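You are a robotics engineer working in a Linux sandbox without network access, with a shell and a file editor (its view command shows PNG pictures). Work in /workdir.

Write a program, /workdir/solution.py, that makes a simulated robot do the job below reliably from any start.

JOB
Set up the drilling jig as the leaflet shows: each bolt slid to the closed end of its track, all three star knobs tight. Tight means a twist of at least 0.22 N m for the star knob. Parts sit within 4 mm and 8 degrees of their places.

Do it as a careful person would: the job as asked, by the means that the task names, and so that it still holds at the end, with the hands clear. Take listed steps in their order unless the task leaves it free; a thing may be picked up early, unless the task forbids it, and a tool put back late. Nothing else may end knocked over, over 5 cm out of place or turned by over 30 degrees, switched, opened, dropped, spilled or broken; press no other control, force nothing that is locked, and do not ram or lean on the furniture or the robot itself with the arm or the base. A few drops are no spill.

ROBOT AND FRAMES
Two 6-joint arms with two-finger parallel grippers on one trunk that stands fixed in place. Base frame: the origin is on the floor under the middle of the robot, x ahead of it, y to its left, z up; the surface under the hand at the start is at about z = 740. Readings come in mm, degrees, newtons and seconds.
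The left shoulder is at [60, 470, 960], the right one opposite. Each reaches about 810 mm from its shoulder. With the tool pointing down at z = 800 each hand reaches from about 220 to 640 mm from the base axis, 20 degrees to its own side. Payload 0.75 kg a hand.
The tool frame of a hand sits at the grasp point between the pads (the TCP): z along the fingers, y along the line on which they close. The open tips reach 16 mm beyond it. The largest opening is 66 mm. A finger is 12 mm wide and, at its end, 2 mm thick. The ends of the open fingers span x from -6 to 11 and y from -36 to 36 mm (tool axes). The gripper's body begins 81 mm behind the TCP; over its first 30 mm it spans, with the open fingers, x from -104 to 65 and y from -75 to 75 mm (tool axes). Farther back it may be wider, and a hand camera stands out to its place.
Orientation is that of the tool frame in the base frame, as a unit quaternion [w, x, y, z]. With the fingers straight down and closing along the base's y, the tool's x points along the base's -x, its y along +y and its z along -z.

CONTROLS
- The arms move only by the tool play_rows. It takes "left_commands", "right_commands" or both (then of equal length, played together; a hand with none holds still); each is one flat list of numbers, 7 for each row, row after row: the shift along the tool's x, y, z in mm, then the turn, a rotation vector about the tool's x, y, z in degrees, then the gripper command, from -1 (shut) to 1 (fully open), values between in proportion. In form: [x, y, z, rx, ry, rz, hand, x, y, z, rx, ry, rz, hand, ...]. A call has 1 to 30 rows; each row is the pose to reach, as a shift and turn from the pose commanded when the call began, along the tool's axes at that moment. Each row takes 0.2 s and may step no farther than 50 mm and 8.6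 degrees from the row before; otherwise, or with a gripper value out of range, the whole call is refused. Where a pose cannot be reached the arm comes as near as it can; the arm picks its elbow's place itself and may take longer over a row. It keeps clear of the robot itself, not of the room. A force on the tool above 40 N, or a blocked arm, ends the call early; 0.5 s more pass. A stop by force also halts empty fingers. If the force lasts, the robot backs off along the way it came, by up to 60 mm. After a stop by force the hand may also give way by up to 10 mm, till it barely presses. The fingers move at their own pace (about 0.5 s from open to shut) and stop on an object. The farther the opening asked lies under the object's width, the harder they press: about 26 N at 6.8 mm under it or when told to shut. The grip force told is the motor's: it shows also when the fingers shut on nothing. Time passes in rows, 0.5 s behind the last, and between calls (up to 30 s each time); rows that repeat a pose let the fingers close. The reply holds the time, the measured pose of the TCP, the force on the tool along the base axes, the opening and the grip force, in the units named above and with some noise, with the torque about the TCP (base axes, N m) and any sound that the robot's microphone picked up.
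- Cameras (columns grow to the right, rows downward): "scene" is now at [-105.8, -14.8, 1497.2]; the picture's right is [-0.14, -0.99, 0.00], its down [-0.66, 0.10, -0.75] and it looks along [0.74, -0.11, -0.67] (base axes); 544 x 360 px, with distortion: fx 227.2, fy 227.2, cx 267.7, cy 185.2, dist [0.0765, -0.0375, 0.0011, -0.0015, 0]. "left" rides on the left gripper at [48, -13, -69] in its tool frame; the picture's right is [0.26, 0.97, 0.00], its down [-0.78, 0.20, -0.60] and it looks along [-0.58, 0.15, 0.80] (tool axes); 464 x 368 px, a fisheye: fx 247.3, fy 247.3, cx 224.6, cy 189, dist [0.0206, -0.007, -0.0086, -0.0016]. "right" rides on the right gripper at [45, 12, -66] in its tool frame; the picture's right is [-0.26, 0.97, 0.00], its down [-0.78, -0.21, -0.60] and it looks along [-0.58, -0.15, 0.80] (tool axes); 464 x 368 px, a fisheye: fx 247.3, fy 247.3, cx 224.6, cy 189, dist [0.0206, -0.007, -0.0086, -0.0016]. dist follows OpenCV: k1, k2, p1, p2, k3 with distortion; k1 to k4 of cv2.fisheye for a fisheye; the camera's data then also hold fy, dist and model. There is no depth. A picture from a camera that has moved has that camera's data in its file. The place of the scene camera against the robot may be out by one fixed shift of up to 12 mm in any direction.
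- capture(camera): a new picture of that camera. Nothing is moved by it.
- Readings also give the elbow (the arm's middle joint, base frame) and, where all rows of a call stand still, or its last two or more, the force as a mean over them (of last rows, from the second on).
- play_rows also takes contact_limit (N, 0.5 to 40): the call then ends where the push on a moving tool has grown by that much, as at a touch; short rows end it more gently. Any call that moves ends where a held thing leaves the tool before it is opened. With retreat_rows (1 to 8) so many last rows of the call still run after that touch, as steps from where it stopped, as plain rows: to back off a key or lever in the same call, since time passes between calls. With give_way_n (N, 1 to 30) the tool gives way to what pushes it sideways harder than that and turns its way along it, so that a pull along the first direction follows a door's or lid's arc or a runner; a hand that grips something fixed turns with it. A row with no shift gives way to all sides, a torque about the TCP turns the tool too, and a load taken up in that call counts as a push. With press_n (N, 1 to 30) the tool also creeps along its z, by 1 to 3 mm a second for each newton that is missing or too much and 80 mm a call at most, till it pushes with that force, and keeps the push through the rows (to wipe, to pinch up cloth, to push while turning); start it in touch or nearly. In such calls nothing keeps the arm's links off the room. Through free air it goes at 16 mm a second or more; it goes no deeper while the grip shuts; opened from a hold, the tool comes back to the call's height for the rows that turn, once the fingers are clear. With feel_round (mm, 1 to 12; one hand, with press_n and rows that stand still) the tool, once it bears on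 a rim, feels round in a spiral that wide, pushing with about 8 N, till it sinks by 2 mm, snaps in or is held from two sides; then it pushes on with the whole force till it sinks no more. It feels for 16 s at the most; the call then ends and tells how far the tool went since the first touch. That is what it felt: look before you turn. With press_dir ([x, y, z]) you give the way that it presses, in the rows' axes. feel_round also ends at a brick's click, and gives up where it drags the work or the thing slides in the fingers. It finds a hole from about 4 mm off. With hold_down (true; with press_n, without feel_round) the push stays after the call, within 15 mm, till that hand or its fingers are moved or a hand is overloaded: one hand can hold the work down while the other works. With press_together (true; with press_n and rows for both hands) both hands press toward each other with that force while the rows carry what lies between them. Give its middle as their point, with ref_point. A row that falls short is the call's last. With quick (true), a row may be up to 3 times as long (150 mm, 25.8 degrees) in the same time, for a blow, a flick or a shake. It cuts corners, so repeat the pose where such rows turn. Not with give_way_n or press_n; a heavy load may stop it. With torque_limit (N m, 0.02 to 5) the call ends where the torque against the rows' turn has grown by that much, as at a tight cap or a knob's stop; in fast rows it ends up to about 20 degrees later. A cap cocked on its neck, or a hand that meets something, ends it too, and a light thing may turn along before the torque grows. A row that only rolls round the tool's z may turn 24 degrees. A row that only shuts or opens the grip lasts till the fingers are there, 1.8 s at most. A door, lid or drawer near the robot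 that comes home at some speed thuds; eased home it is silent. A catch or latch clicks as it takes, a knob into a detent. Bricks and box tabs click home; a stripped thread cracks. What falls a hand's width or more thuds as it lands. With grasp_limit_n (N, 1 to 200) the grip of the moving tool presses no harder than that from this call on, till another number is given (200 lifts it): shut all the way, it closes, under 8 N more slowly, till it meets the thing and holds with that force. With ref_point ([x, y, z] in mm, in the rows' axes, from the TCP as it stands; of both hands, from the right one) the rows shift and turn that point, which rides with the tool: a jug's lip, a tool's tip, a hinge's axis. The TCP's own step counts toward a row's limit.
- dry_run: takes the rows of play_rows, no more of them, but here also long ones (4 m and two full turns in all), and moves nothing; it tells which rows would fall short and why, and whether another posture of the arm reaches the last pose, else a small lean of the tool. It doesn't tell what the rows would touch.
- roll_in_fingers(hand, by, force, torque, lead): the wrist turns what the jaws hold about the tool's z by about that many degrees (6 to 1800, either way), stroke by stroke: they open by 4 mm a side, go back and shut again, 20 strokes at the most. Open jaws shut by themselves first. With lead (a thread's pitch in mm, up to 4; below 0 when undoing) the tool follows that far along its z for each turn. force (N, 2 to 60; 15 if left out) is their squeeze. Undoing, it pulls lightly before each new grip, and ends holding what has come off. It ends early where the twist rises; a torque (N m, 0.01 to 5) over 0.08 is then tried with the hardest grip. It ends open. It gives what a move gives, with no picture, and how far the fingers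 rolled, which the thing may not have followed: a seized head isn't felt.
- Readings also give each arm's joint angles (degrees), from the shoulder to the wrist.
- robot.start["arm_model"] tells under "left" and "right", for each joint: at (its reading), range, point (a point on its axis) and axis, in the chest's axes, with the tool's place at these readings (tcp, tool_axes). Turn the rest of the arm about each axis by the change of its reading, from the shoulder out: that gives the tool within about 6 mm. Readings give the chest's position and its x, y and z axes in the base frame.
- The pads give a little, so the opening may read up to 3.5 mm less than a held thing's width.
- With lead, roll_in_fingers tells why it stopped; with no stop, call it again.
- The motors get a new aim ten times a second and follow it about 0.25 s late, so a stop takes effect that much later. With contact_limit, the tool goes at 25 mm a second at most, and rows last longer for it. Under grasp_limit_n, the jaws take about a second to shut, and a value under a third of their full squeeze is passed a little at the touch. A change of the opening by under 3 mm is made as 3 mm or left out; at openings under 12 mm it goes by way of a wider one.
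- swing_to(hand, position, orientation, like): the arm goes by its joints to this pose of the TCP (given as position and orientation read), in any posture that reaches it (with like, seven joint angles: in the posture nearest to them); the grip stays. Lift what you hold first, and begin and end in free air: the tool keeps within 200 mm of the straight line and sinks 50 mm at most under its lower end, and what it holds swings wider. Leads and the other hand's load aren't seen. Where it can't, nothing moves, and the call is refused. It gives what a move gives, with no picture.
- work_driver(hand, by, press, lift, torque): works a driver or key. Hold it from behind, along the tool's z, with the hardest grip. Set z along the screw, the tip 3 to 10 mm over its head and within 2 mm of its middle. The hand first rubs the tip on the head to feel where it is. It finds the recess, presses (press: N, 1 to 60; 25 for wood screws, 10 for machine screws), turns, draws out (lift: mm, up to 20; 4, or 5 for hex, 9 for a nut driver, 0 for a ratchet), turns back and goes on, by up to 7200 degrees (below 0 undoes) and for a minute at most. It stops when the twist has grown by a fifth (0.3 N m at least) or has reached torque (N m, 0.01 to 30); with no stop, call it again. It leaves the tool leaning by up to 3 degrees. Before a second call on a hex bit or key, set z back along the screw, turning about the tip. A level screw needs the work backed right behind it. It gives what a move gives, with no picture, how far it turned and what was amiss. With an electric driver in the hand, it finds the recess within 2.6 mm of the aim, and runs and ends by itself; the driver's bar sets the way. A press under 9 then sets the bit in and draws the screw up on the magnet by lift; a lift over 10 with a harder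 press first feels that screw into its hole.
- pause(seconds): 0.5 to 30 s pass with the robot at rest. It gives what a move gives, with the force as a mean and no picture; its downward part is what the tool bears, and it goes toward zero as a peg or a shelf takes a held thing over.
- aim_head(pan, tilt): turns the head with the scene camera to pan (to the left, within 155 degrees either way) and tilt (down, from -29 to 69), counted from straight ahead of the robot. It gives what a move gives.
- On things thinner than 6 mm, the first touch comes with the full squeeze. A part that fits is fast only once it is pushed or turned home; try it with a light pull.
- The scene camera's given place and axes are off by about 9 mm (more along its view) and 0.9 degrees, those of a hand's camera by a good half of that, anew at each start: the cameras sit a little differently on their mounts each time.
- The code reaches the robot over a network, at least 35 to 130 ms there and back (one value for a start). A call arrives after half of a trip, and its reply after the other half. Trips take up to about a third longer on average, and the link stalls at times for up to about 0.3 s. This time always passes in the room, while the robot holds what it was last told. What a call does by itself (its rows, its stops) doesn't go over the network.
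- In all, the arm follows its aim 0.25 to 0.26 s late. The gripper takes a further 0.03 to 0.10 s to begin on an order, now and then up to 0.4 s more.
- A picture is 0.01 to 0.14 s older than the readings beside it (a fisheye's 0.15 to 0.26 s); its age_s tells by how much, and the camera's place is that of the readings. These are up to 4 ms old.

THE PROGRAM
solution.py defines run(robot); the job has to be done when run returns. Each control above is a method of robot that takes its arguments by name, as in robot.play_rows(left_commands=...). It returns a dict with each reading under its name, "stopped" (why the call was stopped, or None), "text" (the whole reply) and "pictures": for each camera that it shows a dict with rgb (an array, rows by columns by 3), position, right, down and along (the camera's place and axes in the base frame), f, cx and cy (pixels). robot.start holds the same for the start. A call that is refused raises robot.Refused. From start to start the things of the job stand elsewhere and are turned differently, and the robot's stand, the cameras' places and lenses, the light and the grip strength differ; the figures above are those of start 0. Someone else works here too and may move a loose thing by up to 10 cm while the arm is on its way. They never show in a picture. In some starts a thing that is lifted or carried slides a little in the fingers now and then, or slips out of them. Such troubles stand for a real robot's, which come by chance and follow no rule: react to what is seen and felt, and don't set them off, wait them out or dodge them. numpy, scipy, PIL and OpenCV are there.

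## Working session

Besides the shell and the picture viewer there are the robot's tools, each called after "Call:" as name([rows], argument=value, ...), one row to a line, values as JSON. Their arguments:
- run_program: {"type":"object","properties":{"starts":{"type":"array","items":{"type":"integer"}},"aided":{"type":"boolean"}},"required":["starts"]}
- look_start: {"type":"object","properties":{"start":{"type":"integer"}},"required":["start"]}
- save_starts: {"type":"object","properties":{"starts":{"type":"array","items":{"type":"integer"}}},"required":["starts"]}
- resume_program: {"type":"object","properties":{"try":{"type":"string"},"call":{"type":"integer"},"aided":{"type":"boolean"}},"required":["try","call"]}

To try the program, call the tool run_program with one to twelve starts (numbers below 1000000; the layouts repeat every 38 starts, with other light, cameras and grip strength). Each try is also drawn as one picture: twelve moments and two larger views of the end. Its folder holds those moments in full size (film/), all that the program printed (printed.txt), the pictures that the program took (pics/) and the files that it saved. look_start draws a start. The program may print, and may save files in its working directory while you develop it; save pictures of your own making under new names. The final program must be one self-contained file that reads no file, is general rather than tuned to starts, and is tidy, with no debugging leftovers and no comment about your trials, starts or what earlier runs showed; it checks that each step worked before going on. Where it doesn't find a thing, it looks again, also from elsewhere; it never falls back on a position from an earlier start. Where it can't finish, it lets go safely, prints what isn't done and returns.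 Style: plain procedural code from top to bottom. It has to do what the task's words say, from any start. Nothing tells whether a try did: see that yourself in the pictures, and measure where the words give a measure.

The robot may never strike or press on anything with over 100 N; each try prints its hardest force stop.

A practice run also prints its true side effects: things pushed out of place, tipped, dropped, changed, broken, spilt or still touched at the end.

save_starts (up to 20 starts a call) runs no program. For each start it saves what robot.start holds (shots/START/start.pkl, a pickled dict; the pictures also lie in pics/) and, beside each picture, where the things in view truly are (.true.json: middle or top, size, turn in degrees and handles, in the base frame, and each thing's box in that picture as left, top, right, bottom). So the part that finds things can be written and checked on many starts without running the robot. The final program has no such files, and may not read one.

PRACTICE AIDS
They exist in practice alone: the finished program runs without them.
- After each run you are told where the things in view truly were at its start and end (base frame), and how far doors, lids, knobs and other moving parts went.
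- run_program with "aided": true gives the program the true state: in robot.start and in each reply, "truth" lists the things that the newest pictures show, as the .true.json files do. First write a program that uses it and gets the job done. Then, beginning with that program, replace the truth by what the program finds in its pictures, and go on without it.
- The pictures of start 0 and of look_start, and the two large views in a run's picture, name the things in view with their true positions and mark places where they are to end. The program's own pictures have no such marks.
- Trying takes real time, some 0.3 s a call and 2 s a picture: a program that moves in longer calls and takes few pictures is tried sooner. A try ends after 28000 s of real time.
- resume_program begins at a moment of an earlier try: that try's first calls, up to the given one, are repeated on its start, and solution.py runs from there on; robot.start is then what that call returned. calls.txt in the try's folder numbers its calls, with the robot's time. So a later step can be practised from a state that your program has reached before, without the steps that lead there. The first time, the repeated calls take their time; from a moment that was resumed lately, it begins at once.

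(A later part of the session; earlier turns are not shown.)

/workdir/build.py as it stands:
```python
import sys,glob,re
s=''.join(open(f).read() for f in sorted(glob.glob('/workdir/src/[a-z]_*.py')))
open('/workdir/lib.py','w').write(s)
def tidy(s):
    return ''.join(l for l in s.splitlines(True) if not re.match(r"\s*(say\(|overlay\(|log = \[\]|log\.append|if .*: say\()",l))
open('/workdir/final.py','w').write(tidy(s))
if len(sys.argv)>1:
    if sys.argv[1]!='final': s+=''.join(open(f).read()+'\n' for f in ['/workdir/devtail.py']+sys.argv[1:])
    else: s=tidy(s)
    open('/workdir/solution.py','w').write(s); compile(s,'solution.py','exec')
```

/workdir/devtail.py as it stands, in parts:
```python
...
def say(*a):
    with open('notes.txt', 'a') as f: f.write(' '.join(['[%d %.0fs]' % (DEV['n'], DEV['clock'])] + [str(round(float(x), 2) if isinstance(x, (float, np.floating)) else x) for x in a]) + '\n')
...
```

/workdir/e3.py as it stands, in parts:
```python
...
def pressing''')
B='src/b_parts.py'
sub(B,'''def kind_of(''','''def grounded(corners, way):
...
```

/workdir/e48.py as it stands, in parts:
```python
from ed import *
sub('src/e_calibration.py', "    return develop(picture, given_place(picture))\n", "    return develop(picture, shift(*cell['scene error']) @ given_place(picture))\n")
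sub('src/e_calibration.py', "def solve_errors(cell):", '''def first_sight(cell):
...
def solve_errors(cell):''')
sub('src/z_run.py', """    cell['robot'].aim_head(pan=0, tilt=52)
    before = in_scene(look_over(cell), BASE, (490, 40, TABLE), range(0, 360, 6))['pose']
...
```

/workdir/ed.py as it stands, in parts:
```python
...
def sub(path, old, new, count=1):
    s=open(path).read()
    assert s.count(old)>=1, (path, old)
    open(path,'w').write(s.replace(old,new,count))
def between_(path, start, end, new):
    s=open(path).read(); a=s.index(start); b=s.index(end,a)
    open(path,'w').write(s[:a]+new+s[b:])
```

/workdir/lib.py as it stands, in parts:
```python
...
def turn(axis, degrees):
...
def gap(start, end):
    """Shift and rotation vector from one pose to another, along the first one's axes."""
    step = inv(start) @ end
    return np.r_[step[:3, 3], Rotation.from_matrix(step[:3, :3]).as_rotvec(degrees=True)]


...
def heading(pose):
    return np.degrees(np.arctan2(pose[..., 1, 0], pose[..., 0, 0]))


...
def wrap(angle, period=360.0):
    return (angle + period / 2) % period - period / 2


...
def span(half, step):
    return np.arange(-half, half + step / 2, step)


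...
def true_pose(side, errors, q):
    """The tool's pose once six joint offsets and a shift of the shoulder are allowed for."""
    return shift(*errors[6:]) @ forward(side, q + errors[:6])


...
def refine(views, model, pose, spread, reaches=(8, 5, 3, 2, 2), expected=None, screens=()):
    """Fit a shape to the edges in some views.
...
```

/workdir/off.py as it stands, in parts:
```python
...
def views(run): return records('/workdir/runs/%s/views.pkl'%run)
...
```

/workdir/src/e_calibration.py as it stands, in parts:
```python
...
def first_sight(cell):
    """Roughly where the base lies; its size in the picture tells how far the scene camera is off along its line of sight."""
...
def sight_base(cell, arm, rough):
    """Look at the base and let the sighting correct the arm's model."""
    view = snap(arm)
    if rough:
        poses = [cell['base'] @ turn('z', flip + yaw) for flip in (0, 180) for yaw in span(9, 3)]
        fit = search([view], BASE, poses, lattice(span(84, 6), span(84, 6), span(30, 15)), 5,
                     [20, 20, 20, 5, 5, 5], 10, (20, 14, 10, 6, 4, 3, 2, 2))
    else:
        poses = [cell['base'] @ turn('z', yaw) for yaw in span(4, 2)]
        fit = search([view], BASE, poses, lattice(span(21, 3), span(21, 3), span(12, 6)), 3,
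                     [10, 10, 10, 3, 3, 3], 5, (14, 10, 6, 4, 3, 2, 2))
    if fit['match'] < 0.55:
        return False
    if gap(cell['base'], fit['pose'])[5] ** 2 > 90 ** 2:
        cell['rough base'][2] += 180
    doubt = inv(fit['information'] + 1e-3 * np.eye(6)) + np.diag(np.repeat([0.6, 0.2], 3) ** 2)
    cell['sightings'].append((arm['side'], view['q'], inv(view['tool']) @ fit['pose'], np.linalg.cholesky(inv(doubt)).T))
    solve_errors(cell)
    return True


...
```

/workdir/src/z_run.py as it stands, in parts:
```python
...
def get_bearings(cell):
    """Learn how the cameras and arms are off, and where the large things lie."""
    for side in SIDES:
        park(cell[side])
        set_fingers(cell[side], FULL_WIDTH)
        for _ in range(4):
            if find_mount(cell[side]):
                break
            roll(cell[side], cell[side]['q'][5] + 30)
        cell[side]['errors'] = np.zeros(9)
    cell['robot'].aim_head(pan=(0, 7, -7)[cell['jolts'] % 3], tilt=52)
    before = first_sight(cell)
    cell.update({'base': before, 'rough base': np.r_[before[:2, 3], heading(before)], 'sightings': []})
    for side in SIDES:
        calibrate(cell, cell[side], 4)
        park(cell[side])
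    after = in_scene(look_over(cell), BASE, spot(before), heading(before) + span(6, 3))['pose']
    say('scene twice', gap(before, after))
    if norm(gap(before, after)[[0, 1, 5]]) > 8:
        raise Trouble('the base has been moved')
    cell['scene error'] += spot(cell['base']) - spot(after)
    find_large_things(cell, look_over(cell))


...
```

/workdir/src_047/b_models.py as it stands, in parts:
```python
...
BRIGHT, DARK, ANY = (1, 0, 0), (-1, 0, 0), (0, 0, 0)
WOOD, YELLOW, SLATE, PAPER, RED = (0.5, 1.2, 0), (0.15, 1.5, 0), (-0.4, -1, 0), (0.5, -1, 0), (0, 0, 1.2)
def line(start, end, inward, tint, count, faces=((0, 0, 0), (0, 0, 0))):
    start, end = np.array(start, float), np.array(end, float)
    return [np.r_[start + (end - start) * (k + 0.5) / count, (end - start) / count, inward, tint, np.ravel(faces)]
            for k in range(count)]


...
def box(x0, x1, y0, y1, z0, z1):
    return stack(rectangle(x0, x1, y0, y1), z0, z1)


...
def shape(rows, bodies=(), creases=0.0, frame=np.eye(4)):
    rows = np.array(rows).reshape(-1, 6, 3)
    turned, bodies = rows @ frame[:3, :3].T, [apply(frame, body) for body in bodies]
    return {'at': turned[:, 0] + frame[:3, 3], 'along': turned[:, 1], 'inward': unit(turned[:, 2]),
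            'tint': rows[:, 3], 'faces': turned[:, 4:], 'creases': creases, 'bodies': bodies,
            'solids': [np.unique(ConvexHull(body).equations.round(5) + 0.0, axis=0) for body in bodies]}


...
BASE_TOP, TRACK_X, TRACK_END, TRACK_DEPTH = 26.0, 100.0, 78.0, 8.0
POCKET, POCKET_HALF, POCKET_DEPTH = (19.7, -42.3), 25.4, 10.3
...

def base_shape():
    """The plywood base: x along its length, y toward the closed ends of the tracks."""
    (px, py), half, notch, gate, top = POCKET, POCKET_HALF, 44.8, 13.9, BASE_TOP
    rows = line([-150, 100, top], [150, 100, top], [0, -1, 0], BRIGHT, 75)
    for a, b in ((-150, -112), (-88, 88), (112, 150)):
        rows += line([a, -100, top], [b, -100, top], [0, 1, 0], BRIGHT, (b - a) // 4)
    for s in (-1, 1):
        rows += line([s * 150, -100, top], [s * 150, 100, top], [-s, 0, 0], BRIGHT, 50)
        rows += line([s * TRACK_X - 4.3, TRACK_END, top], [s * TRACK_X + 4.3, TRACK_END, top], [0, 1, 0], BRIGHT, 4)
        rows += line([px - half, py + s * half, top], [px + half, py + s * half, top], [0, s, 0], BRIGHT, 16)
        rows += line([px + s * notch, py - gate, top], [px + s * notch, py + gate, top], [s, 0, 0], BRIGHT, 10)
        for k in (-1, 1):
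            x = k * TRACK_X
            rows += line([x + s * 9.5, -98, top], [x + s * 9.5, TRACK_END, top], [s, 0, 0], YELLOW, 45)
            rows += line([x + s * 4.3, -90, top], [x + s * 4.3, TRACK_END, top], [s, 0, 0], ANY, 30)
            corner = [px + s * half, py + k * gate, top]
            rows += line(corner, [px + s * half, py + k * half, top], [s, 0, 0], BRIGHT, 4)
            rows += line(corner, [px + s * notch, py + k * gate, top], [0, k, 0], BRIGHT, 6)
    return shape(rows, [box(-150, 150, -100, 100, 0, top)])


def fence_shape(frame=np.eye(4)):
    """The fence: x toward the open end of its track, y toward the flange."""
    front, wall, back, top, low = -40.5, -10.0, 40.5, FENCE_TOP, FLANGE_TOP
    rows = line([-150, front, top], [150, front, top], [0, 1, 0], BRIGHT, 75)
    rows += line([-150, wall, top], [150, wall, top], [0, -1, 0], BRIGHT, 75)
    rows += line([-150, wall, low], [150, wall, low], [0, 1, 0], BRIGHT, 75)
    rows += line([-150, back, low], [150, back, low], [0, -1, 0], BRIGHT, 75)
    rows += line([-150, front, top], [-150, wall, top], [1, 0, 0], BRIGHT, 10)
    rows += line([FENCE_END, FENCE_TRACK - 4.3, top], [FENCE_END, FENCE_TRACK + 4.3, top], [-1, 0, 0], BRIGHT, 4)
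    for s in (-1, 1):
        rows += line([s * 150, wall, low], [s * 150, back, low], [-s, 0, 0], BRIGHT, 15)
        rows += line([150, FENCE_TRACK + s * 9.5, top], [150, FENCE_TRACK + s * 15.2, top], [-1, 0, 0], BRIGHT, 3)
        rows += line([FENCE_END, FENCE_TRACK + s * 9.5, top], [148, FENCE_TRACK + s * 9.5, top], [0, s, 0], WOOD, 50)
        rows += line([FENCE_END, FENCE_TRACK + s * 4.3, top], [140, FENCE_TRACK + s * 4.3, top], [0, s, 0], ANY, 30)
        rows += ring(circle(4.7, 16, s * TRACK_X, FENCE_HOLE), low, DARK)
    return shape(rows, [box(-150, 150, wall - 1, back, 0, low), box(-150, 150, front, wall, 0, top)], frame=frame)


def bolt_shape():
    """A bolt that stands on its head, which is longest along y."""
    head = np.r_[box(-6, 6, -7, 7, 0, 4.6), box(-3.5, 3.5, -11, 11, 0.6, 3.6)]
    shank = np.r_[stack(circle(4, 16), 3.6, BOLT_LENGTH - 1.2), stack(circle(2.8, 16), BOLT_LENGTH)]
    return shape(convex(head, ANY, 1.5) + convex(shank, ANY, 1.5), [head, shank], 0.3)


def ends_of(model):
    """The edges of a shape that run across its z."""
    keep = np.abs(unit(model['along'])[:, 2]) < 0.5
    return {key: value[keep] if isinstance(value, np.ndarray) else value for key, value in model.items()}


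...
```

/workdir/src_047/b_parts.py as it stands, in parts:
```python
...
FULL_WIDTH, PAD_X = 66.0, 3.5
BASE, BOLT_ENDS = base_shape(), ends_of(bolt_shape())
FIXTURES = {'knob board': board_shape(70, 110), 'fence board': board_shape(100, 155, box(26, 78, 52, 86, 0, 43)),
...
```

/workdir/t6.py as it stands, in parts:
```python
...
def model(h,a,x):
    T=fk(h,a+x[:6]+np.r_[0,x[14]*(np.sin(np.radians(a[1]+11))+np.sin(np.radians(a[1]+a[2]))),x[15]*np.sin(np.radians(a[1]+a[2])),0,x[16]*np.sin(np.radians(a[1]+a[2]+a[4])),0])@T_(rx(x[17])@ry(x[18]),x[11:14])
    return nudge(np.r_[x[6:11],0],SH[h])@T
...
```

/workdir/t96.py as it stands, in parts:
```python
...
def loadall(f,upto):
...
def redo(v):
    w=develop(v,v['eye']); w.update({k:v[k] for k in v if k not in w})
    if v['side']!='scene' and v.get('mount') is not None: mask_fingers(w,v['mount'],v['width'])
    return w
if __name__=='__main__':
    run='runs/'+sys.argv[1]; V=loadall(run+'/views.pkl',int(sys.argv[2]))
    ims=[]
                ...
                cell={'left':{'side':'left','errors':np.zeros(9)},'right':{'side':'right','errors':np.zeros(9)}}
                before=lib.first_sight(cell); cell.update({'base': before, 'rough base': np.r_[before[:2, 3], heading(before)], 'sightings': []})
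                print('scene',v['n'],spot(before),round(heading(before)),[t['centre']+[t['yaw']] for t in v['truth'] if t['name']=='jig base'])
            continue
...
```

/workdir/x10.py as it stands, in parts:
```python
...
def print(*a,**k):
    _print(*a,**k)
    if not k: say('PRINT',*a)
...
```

```bash
cd /workdir && cat > e50.py <<'EOF'
from ed import *
between_('src/b_models.py', 'def base_shape', 'def fence_shape', '''def pocket_rim():
    """The edges of the base's pocket, which has a notch on two sides."""
    (x, y), half, notch, gate, top, rows = POCKET, POCKET_HALF, 44.8, 13.9, BASE_TOP, []
    for s in (-1, 1):
        rows += line([x - half, y + s * half, top], [x + half, y + s * half, top], [0, s, 0], BRIGHT, 16)
        rows += line([x + s * notch, y - gate, top], [x + s * notch, y + gate, top], [s, 0, 0], BRIGHT, 10)
        for k in (-1, 1):
            corner = [x + s * half, y + k * gate, top]
            rows += line(corner, [x + s * half, y + k * half, top], [s, 0, 0], BRIGHT, 4)
            rows += line(corner, [x + s * notch, y + k * gate, top], [0, k, 0], BRIGHT, 6)
    return rows


def base_shape():
    """The plywood base: x along its length, y toward the closed ends of the tracks."""
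    top = BASE_TOP
    rows = line([-150, 100, top], [150, 100, top], [0, -1, 0], BRIGHT, 75)
    for a, b in ((-150, -112), (-88, 88), (112, 150)):
        rows += line([a, -100, top], [b, -100, top], [0, 1, 0], BRIGHT, (b - a) // 4)
    for s in (-1, 1):
        rows += line([s * 150, -100, top], [s * 150, 100, top], [-s, 0, 0], BRIGHT, 50)
        rows += line([s * TRACK_X - 4.3, TRACK_END, top], [s * TRACK_X + 4.3, TRACK_END, top], [0, 1, 0], BRIGHT, 4)
        for x in (-TRACK_X, TRACK_X):
            rows += line([x + s * 9.5, -98, top], [x + s * 9.5, TRACK_END, top], [s, 0, 0], YELLOW, 45)
            rows += line([x + s * 4.3, -90, top], [x + s * 4.3, TRACK_END, top], [s, 0, 0], ANY, 30)
    return shape(rows + pocket_rim(), [box(-150, 150, -100, 100, 0, top)])


''')
sub('src/b_parts.py', "BASE, BOLT_ENDS = base_shape(), ends_of(bolt_shape())", "BASE, POCKET_RIM, BOLT_ENDS = base_shape(), shape(pocket_rim()), ends_of(bolt_shape())")
sub('src/e_calibration.py', '''    """Look at the base and let the sighting correct the arm's model."""''', '''    """Look at the base and let the sighting correct the arm's model. Only the pocket tells which way round the base lies."""''')
sub('src/e_calibration.py', "for flip in (0, 180) for yaw in span(9, 3)]", "for yaw in span(9, 3)]")
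sub('src/e_calibration.py', """    if gap(cell['base'], fit['pose'])[5] ** 2 > 90 ** 2:
        cell['rough base'][2] += 180
""", """    cell['pocket seen'] += [refine([view], POCKET_RIM, fit['pose'] @ turn('z', yaw), [1] * 6, (3, 2))['match'] for yaw in (0, 180)]
""")
sub('src/z_run.py', """    cell.update({'base': before, 'rough base': np.r_[before[:2, 3], heading(before)], 'sightings': []})
""", """    cell.update({'base': before, 'rough base': np.r_[before[:2, 3], heading(before)], 'sightings': [], 'pocket seen': np.zeros(2)})
""")
sub('src/z_run.py', """    cell['scene error'] += spot""", """    say('pocket', cell['pocket seen'])
    cell['base'] = cell['base'] @ turn('z', 180 * cell['pocket seen'].argmax())
    cell['scene error'] += spot""")
EOF
python e50.py; python build.py; cat > t97.py <<'EOF'
import sys,glob
from t96 import *
def replay(V,flip):
    for v in V:
        if v['side']=='scene':
            if 'cell' in locals(): break
            w=redo(v); lib.look_over=lambda cell:w
            cell={'left':{'side':'left','errors':np.zeros(9)},'right':{'side':'right','errors':np.zeros(9)}}
            before=lib.first_sight(cell)@turn('z',flip); cell.update({'base': before, 'rough base': np.r_[before[:2, 3], heading(before)], 'sightings': [],'pocket seen':np.zeros(2)})
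            tr=[t['yaw'] for t in v['truth'] if t['name']=='jig base']; oks=[]
            continue
        if v.get('mount') is None: continue
        arm=cell[v['side']]; w=redo(v); w['tool']=true_pose(v['side'],arm['errors'],v['q']); w['eye']=w['tool']@v['mount']
        lib.snap=lambda arm:w
        oks.append(int(lib.sight_base(cell,arm,sum(s[0]==v['side'] for s in cell['sightings'])<2)))
    return ''.join(map(str,oks)),cell['pocket seen'],round(wrap(heading(cell['base'])+180*cell['pocket seen'].argmax()-tr[0]),1),np.r_[cell['left']['errors'],cell['right']['errors']]
for run in sorted(glob.glob('runs/04[68]_*')):
    V=loadall(run+'/views.pkl',45); a,b=replay(V,0),replay(V,180)
    print(run[5:],*a[:3],'|',*b[:3],'|',np.abs(a[3]-b[3])[[0,1,2,3,4,5,9,10,11,12,13,14]].max().round(2),flush=True)
EOF
time python t97.py
```

```text
Traceback (most recent call last):
  File "/workdir/t97.py", line 18, in <module>
    V=loadall(run+'/views.pkl',45); a,b=replay(V,0),replay(V,180)
                                        ~~~~~~^^^^^
  File "/workdir/t97.py", line 15, in replay
    oks.append(int(lib.sight_base(cell,arm,sum(s[0]==v['side'] for s in cell['sightings'])<2)))
                   ~~~~~~~~~~~~~~^^^^^^^^^^^^^^^^^^^^^^^^^^^^^^^^^^^^^^^^^^^^^^^^^^^^^^^^^^^^
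  File "/workdir/lib.py", line 972, in sight_base
    poses = [cell['base'] @ turn('z', flip + yaw) for yaw in span(9, 3)]
                                      ^^^^
NameError: name 'flip' is not defined

real	0m1.478s
user	0m1.621s
sys	0m0.101s
```

```bash
cd /workdir && python - <<'EOF'
from ed import *
sub('src/e_calibration.py', "turn('z', flip + yaw) for yaw in span(9, 3)]", "turn('z', yaw) for yaw in span(9, 3)]")
EOF
python build.py; time python t97.py
```

```text
046_start1002 11111111 [5. 0.] -0.2 | 11111111 [0. 5.] -0.2 | 0.05
046_start1007 11111111 [5.5 0. ] -0.2 | 11111111 [0.  5.5] -0.2 | 0.13
046_start1008 11111111 [5.1 0. ] -0.4 | 11111111 [0.  5.1] -0.4 | 0.06
046_start1011 11111111 [5.6 0. ] -0.3 | 11111111 [0.  5.6] -0.3 | 0.04
046_start2000 11111111 [6.4 0. ] 0.1 | 11111111 [0.  6.5] 0.2 | 0.15
046_start2001 11111111 [5.3 0. ] -0.5 | 11111111 [0.  5.3] -0.5 | 0.05
046_start2002 11111111 [5.9 0. ] -0.1 | 11111111 [0.  5.9] -0.1 | 0.08
046_start2003 11111111 [5.5 0. ] 0.1 | 11111111 [0.  5.5] 0.1 | 0.18
046_start2004 11111111 [5.5 0. ] -0.7 | 11111111 [0.  5.5] -0.7 | 0.02
046_start2005 11111111 [5.5 0. ] 0.3 | 11111111 [0.  5.5] 0.3 | 0.08
046_start2006 11111111 [4.5 0. ] -1.0 | 11111111 [0.  4.5] -1.0 | 0.06
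046_start2007 11111111 [5.9 0. ] -0.6 | 11111111 [0.  5.9] -0.6 | 0.04
048_start1011 11111111 [5.5 0. ] -0.3 | 11111111 [0.  5.5] -0.3 | 0.04
048_start2008 11111111 [5.6 0. ] 1.1 | 11111111 [0.  5.6] 1.1 | 0.09
048_start2009 11111111 [5.8 0. ] -0.2 | 11111111 [0.  5.8] -0.2 | 0.06
048_start2010 11111111 [5.5 0. ] -0.4 | 11111111 [0.  5.4] -0.4 | 0.07
048_start2011 11111111 [5.6 0. ] 0.1 | 11111111 [0.  5.6] 0.1 | 0.03
048_start2012 11111111 [5.1 0. ] 0.1 | 11111111 [0.  5.1] 0.2 | 0.05
048_start2013 1111111 [4.7 0. ] 0.5 | 1111111 [0.  4.6] 0.4 | 0.07
048_start2014 11111111 [4.8 0. ] -0.0 | 11111111 [0.  4.8] -0.0 | 0.06
048_start2015 11111111 [5.3 0. ] 0.2 | 11111111 [0.  5.3] 0.2 | 0.05
048_start2016 1111100111 [5. 0.] -0.1 | 1111100011 [0.  4.5] -0.2 | 0.22
048_start3005 11111111 [5.8 0. ] 0.1 | 11111111 [0.  5.8] 0.1 | 0.08
048_start3008 11111111 [5.3 0. ] -0.1 | 11111111 [0.  5.3] -0.1 | 0.08
real	3m58.437s
user	3m57.149s
sys	0m5.059s
```

```bash
cd /workdir && sed -i "s/'sightings': \[\]})/'sightings': [],'pocket seen':np.zeros(2)})/" t96.py && python t96.py 048_start2016 40 | head -14
```

```text
scene 6 [528.6 -13.3 740. ] 36 [[548.0, -3.0, 753.0, 35.0]]
8 left True 0.75 [ 9.3 -3.   1.3 -0.9  3.5 -2. ] [-0.7  0.1  0.1  3.8  0.1 -0.5 -1.6 -1.3 -0.1] [ 42.   -9.7 -68.2]
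10 left True 0.69 [ 2.3  1.9  0.7 -0.3 -1.3  0.8] [-1.3  0.5 -0.2  4.2  0.1 -2.7 -1.4 -1.1  2.4] [ 42.   -9.7 -68.2]
13 left True 0.66 [ 1.  -0.5  0.2  0.2 -0.1  0.1] [-1.4  0.5 -0.2  4.2  0.  -2.9 -1.4 -1.   1.9] [ 42.   -9.7 -68.2]
16 left True 0.69 [ 0.7  1.2 -0.4 -0.2  0.1 -0.1] [-1.4  0.3  0.1  4.2  0.  -2.9 -1.4 -1.2  1.5] [ 42.   -9.7 -68.2]
19 right True 0.71 [ 6.  -2.5  1.3  1.8 -0.9 -2.5] [ 0.9 -0.2  0.4 -1.3  1.  -1.1 -0.1 -0.2  1.2] [ 48.5  12.3 -72. ]
21 right False 0.52 [-2.8  3.1 -2.   1.2  0.2  0.8] [ 0.9 -0.2  0.4 -1.3  1.  -1.1 -0.1 -0.2  1.2] [ 48.5  12.3 -72. ]
24 right False 0.51 [-2.9 -1.3 -1.9  0.4  0.8  0.1] [ 0.9 -0.2  0.4 -1.3  1.  -1.1 -0.1 -0.2  1.2] [ 48.5  12.3 -72. ]
26 right True 0.62 [-0.2 -0.6 -1.6  0.3  1.1  0.1] [ 0.2 -0.2 -0.1 -1.2  1.5 -2.4 -0.5  4.1 -1.2] [ 48.5  12.3 -72. ]
29 right True 0.65 [ 1.5  0.9 -0.   0.1 -0.1  0.1] [ 0.1 -0.1 -0.2 -1.2  1.5 -2.5 -0.6  4.  -0.5] [ 48.5  12.3 -72. ]
31 right True 0.7 [-0.4 -1.7  0.2 -0.1 -0.1 -0.1] [ 0.2  0.1 -0.3 -1.2  1.5 -2.5 -0.6  3.9  0.4] [ 48.5  12.3 -72. ]
scene 33 [528.7 -13.4 740. ] 36 [[548.0, -3.0, 753.0, 35.0]]
scene 34 [545.6  -2.8 740. ] 36 [[548.0, -3.0, 753.0, 35.0]]
36 left True 0.66 [-3.8 -8.5 19.3 -2.8  2.3 -0.1] [ 0.4  0.6  0.3  3.6  0.2 -0.4  0.5 -0.7  1.2] [ 42.   -9.7 -68.2]
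```

View /workdir/tmp/a.png

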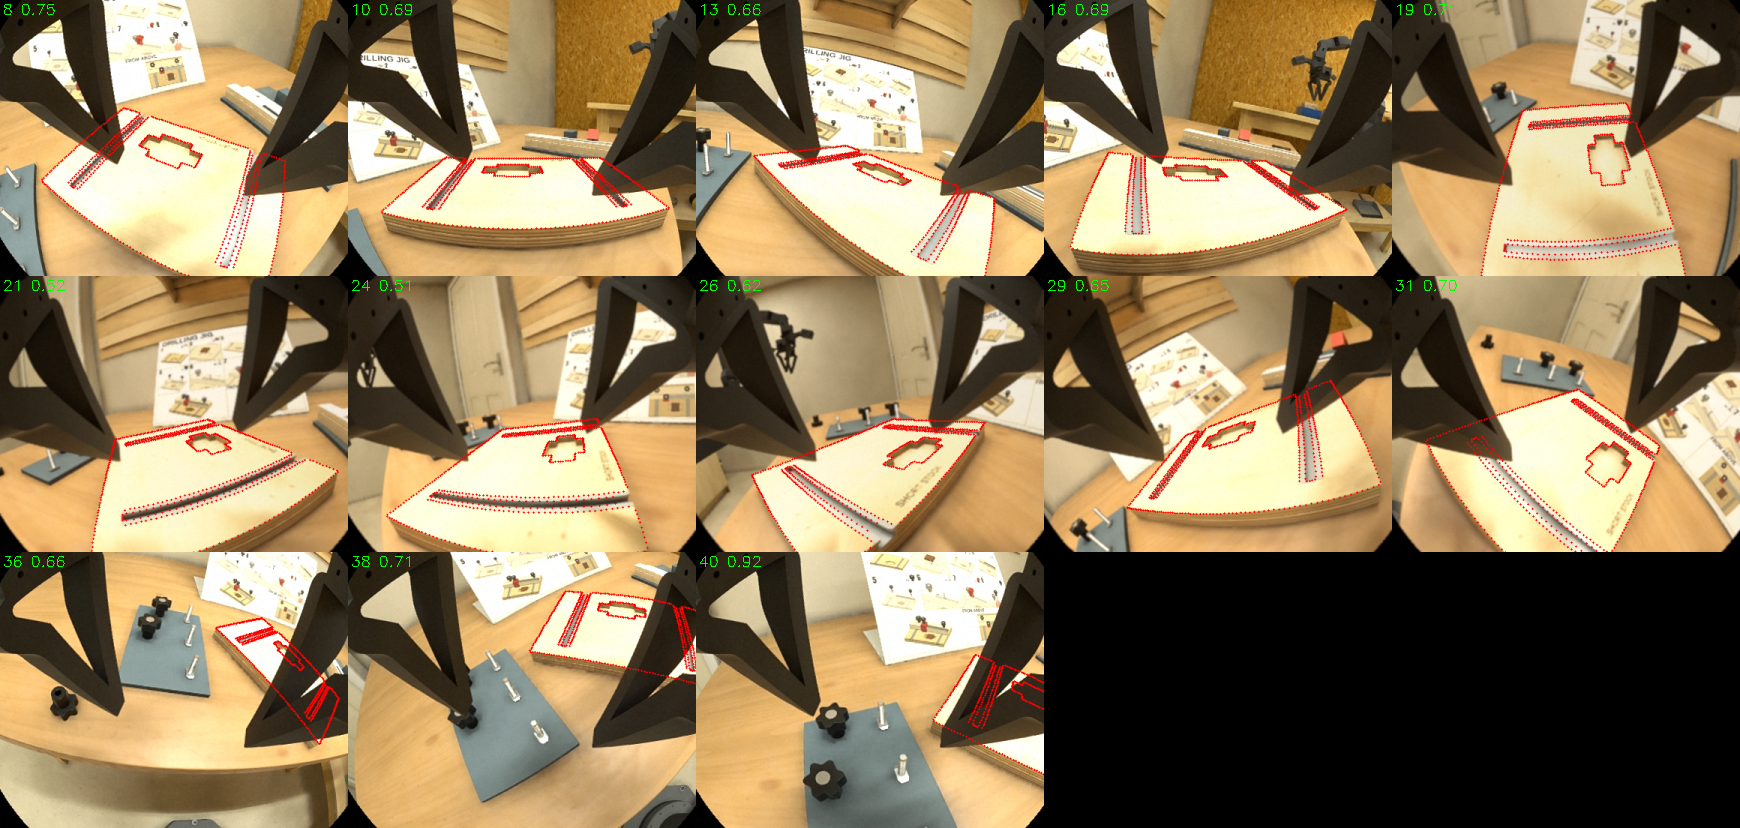

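```bash
cd /workdir; grep -n "0.55" src/e_calibration.py; sed -n 1,200p src/e_calibration.py
```

```text
87:    if fit['match'] < 0.55:
# ---------------------------------------------------------------- calibration

ATTITUDES = np.array([turn('z', toward) @ turn('y', -lean) @ turn('z', roll - toward) @ DOWN
                      for lean in (0, 15, 30, 45) for toward in range(0, 360 if lean else 1, 30)
                      for roll in range(0, 360, 15)])


def find_mount(arm):
    """Find where the hand's camera sits from the outline of the fingers in its picture."""
    s = SIDES[arm['side']]
    usual = shift(48, -12.5 * s, -68.5)
    u, _, v = np.linalg.svd([[0.256 * s, -0.7765, -0.5765], [0.967, 0.2065 * s, 0.152 * s], [0, -0.596, 0.803]])
    usual[:3, :3] = u @ v
    arm['mount'] = None
    view = dict(snap(arm), eye=np.eye(4))
    model = finger_shape(arm['width'], inv(usual))
    fit = max((refine([view], model, shift(*guess), [3, 3, 7, 0.3, 0.3, 0.3], (20, 15, 10, 6, 4, 3, 3), np.eye(4))
               for guess in lattice(span(4, 4), span(4, 4), span(15, 6))), key=lambda fit: fit['match'])
    arm['mount'] = usual @ inv(fit['pose'])
    return fit['match'] > 0.72


def viewpoints(arm, point, distance, floor):
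    """Tool poses above a floor that show the point between the finger tips, with their strain."""
    camera = spot(arm['mount'])
    seen = camera + distance * unit(np.array([12, 0, 16]) - camera)
    poses = ATTITUDES.copy()
    poses[:, :3, 3] = point - spot(ATTITUDES, *seen)
    cost = strain(arm, poses)
    lowest = apply(poses, gripper_points(FULL_WIDTH))[..., 2].min(1)
    good = np.isfinite(cost) & (lowest > floor)
    return poses[good], cost[good]


def look_over(cell):
    picture = cell['robot'].capture(camera='scene')['pictures']['scene']
    return develop(picture, shift(*cell['scene error']) @ given_place(picture))


def in_scene(view, model, middle, yaws):
    """Roughly where a large thing lies, in the scene camera's view."""
    poses = [flat(*middle[:2], yaw, middle[2]) for yaw in yaws]
    return search([view], model, poses, lattice(span(176, 8), span(256, 8), [0]), 6, [20, 20, 3, 0.5, 0.5, 8], 6,
                  (4, 3, 2, 1.5))


def first_sight(cell):
    """Roughly where the base lies; its size in the picture tells how far the scene camera is off along its line of sight."""
    cell['scene error'] = np.zeros(3)
    view = look_over(cell)
    pose = in_scene(view, BASE, (490, 40, TABLE), range(0, 360, 6))['pose']
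    ray = unit(spot(pose) - spot(view['eye']))
    shifts = lattice(span(12, 3), span(12, 3), [0])[:, None] + span(48, 12)[:, None] * ray
    pose = search([view], BASE, [pose], shifts.reshape(-1, 3), 4, [20, 20, 20, 0.5, 0.5, 8], 6, (4, 3, 2, 1.5))['pose']
    cell['scene error'] = ray * (TABLE - pose[2, 3]) / ray[2]
    return shift(*cell['scene error']) @ pose


def solve_errors(cell):
    """Joint offsets and shoulder shifts of both arms that best explain all sightings of the base."""
    sides = list(SIDES)

    def residuals(x):
        errors, place = x[:18].reshape(2, 9), x[18:]
        misses = [weight @ gap(true_pose(side, errors[sides.index(side)], q) @ seen, flat(*place))
                  for side, q, seen, weight in cell['sightings']]
        return np.r_[np.ravel(misses), (errors / np.repeat([2.5, 8], [6, 3])).ravel(), (place - cell['rough base']) / [25, 25, 3]]

    start = np.r_[np.ravel([cell[side]['errors'] for side in sides]), cell['rough base']]
    x = least_squares(residuals, start, loss='soft_l1', f_scale=2, max_nfev=30).x
    for side, errors in zip(sides, x[:18].reshape(2, 9)):
        cell[side]['errors'] = errors
    cell['base'] = flat(*x[-3:])


def sight_base(cell, arm, rough):
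    """Look at the base and let the sighting correct the arm's model. Only the pocket tells which way round the base lies."""
    view = snap(arm)
    if rough:
        poses = [cell['base'] @ turn('z', yaw) for yaw in span(9, 3)]
        fit = search([view], BASE, poses, lattice(span(84, 6), span(84, 6), span(30, 15)), 5,
                     [20, 20, 20, 5, 5, 5], 10, (20, 14, 10, 6, 4, 3, 2, 2))
    else:
        poses = [cell['base'] @ turn('z', yaw) for yaw in span(4, 2)]
        fit = search([view], BASE, poses, lattice(span(21, 3), span(21, 3), span(12, 6)), 3,
                     [10, 10, 10, 3, 3, 3], 5, (14, 10, 6, 4, 3, 2, 2))
    if fit['match'] < 0.55:
        return False
    cell['pocket seen'] += [refine([view], POCKET_RIM, fit['pose'] @ turn('z', yaw), [1] * 6, (3, 2))['match'] for yaw in (0, 180)]
    doubt = inv(fit['information'] + 1e-3 * np.eye(6)) + np.diag(np.repeat([0.6, 0.2], 3) ** 2)
    cell['sightings'].append((arm['side'], view['q'], inv(view['tool']) @ fit['pose'], np.linalg.cholesky(inv(doubt)).T))
    solve_errors(cell)
    return True


def calibrate(cell, arm, count):
    """Sight the base from postures that differ as much as they can."""
    used = [q for side, q, *_ in cell['sightings'] if side == arm['side']]
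    tried = list(used)
    for _ in range(count + 3):
        options = [viewpoints(arm, spot(cell['base'], z=BASE_TOP), distance, TABLE + 80) for distance in (175, 240)]
        poses, cost = (np.concatenate(column) for column in zip(*options))
        cost += 0.03 * np.maximum(apply(poses, gripper_points(FULL_WIDTH))[..., 0].max(1) - cell['base'][0, 3] - 60, 0)
        q = joints_for(arm, poses)
        if used:
            cost -= np.min([norm((q - old) / [20, 25, 30, 50, 30, 150], axis=1) for old in tried], 0)
        else:
            cost += np.abs(q[:, [3, 5]]).sum(1) / 60 + sum(norm(q - old, axis=1) < 25 for old in tried)
        travel(arm, poses[cost.argmin()], TABLE + 130, rest=2)
        tried.append(arm['q'])
        if sight_base(cell, arm, len(used) < 2):
            used.append(arm['q'])
            count -= 1
            if not count:
                return
    raise Trouble('the base was not recognised')
```

```bash
cd /workdir; sed -i "s/if fit\['match'\] < 0.55:/if fit['match'] < 0.45:/" src/e_calibration.py; python build.py final; python unused.py; awk 'length>135{print FILENAME": "FNR": "length}' src/*.py; wc solution.py
```

```text
unused local sweep score
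undefined []
longest lines [144, 139, 136, 135, 134, 134, 134, 134, 133, 133]
src/h_handling.py: 241: 139
src/j_fitting.py: 169: 136
src/k_steps.py: 47: 144
  2460  15927 120864 solution.py
```

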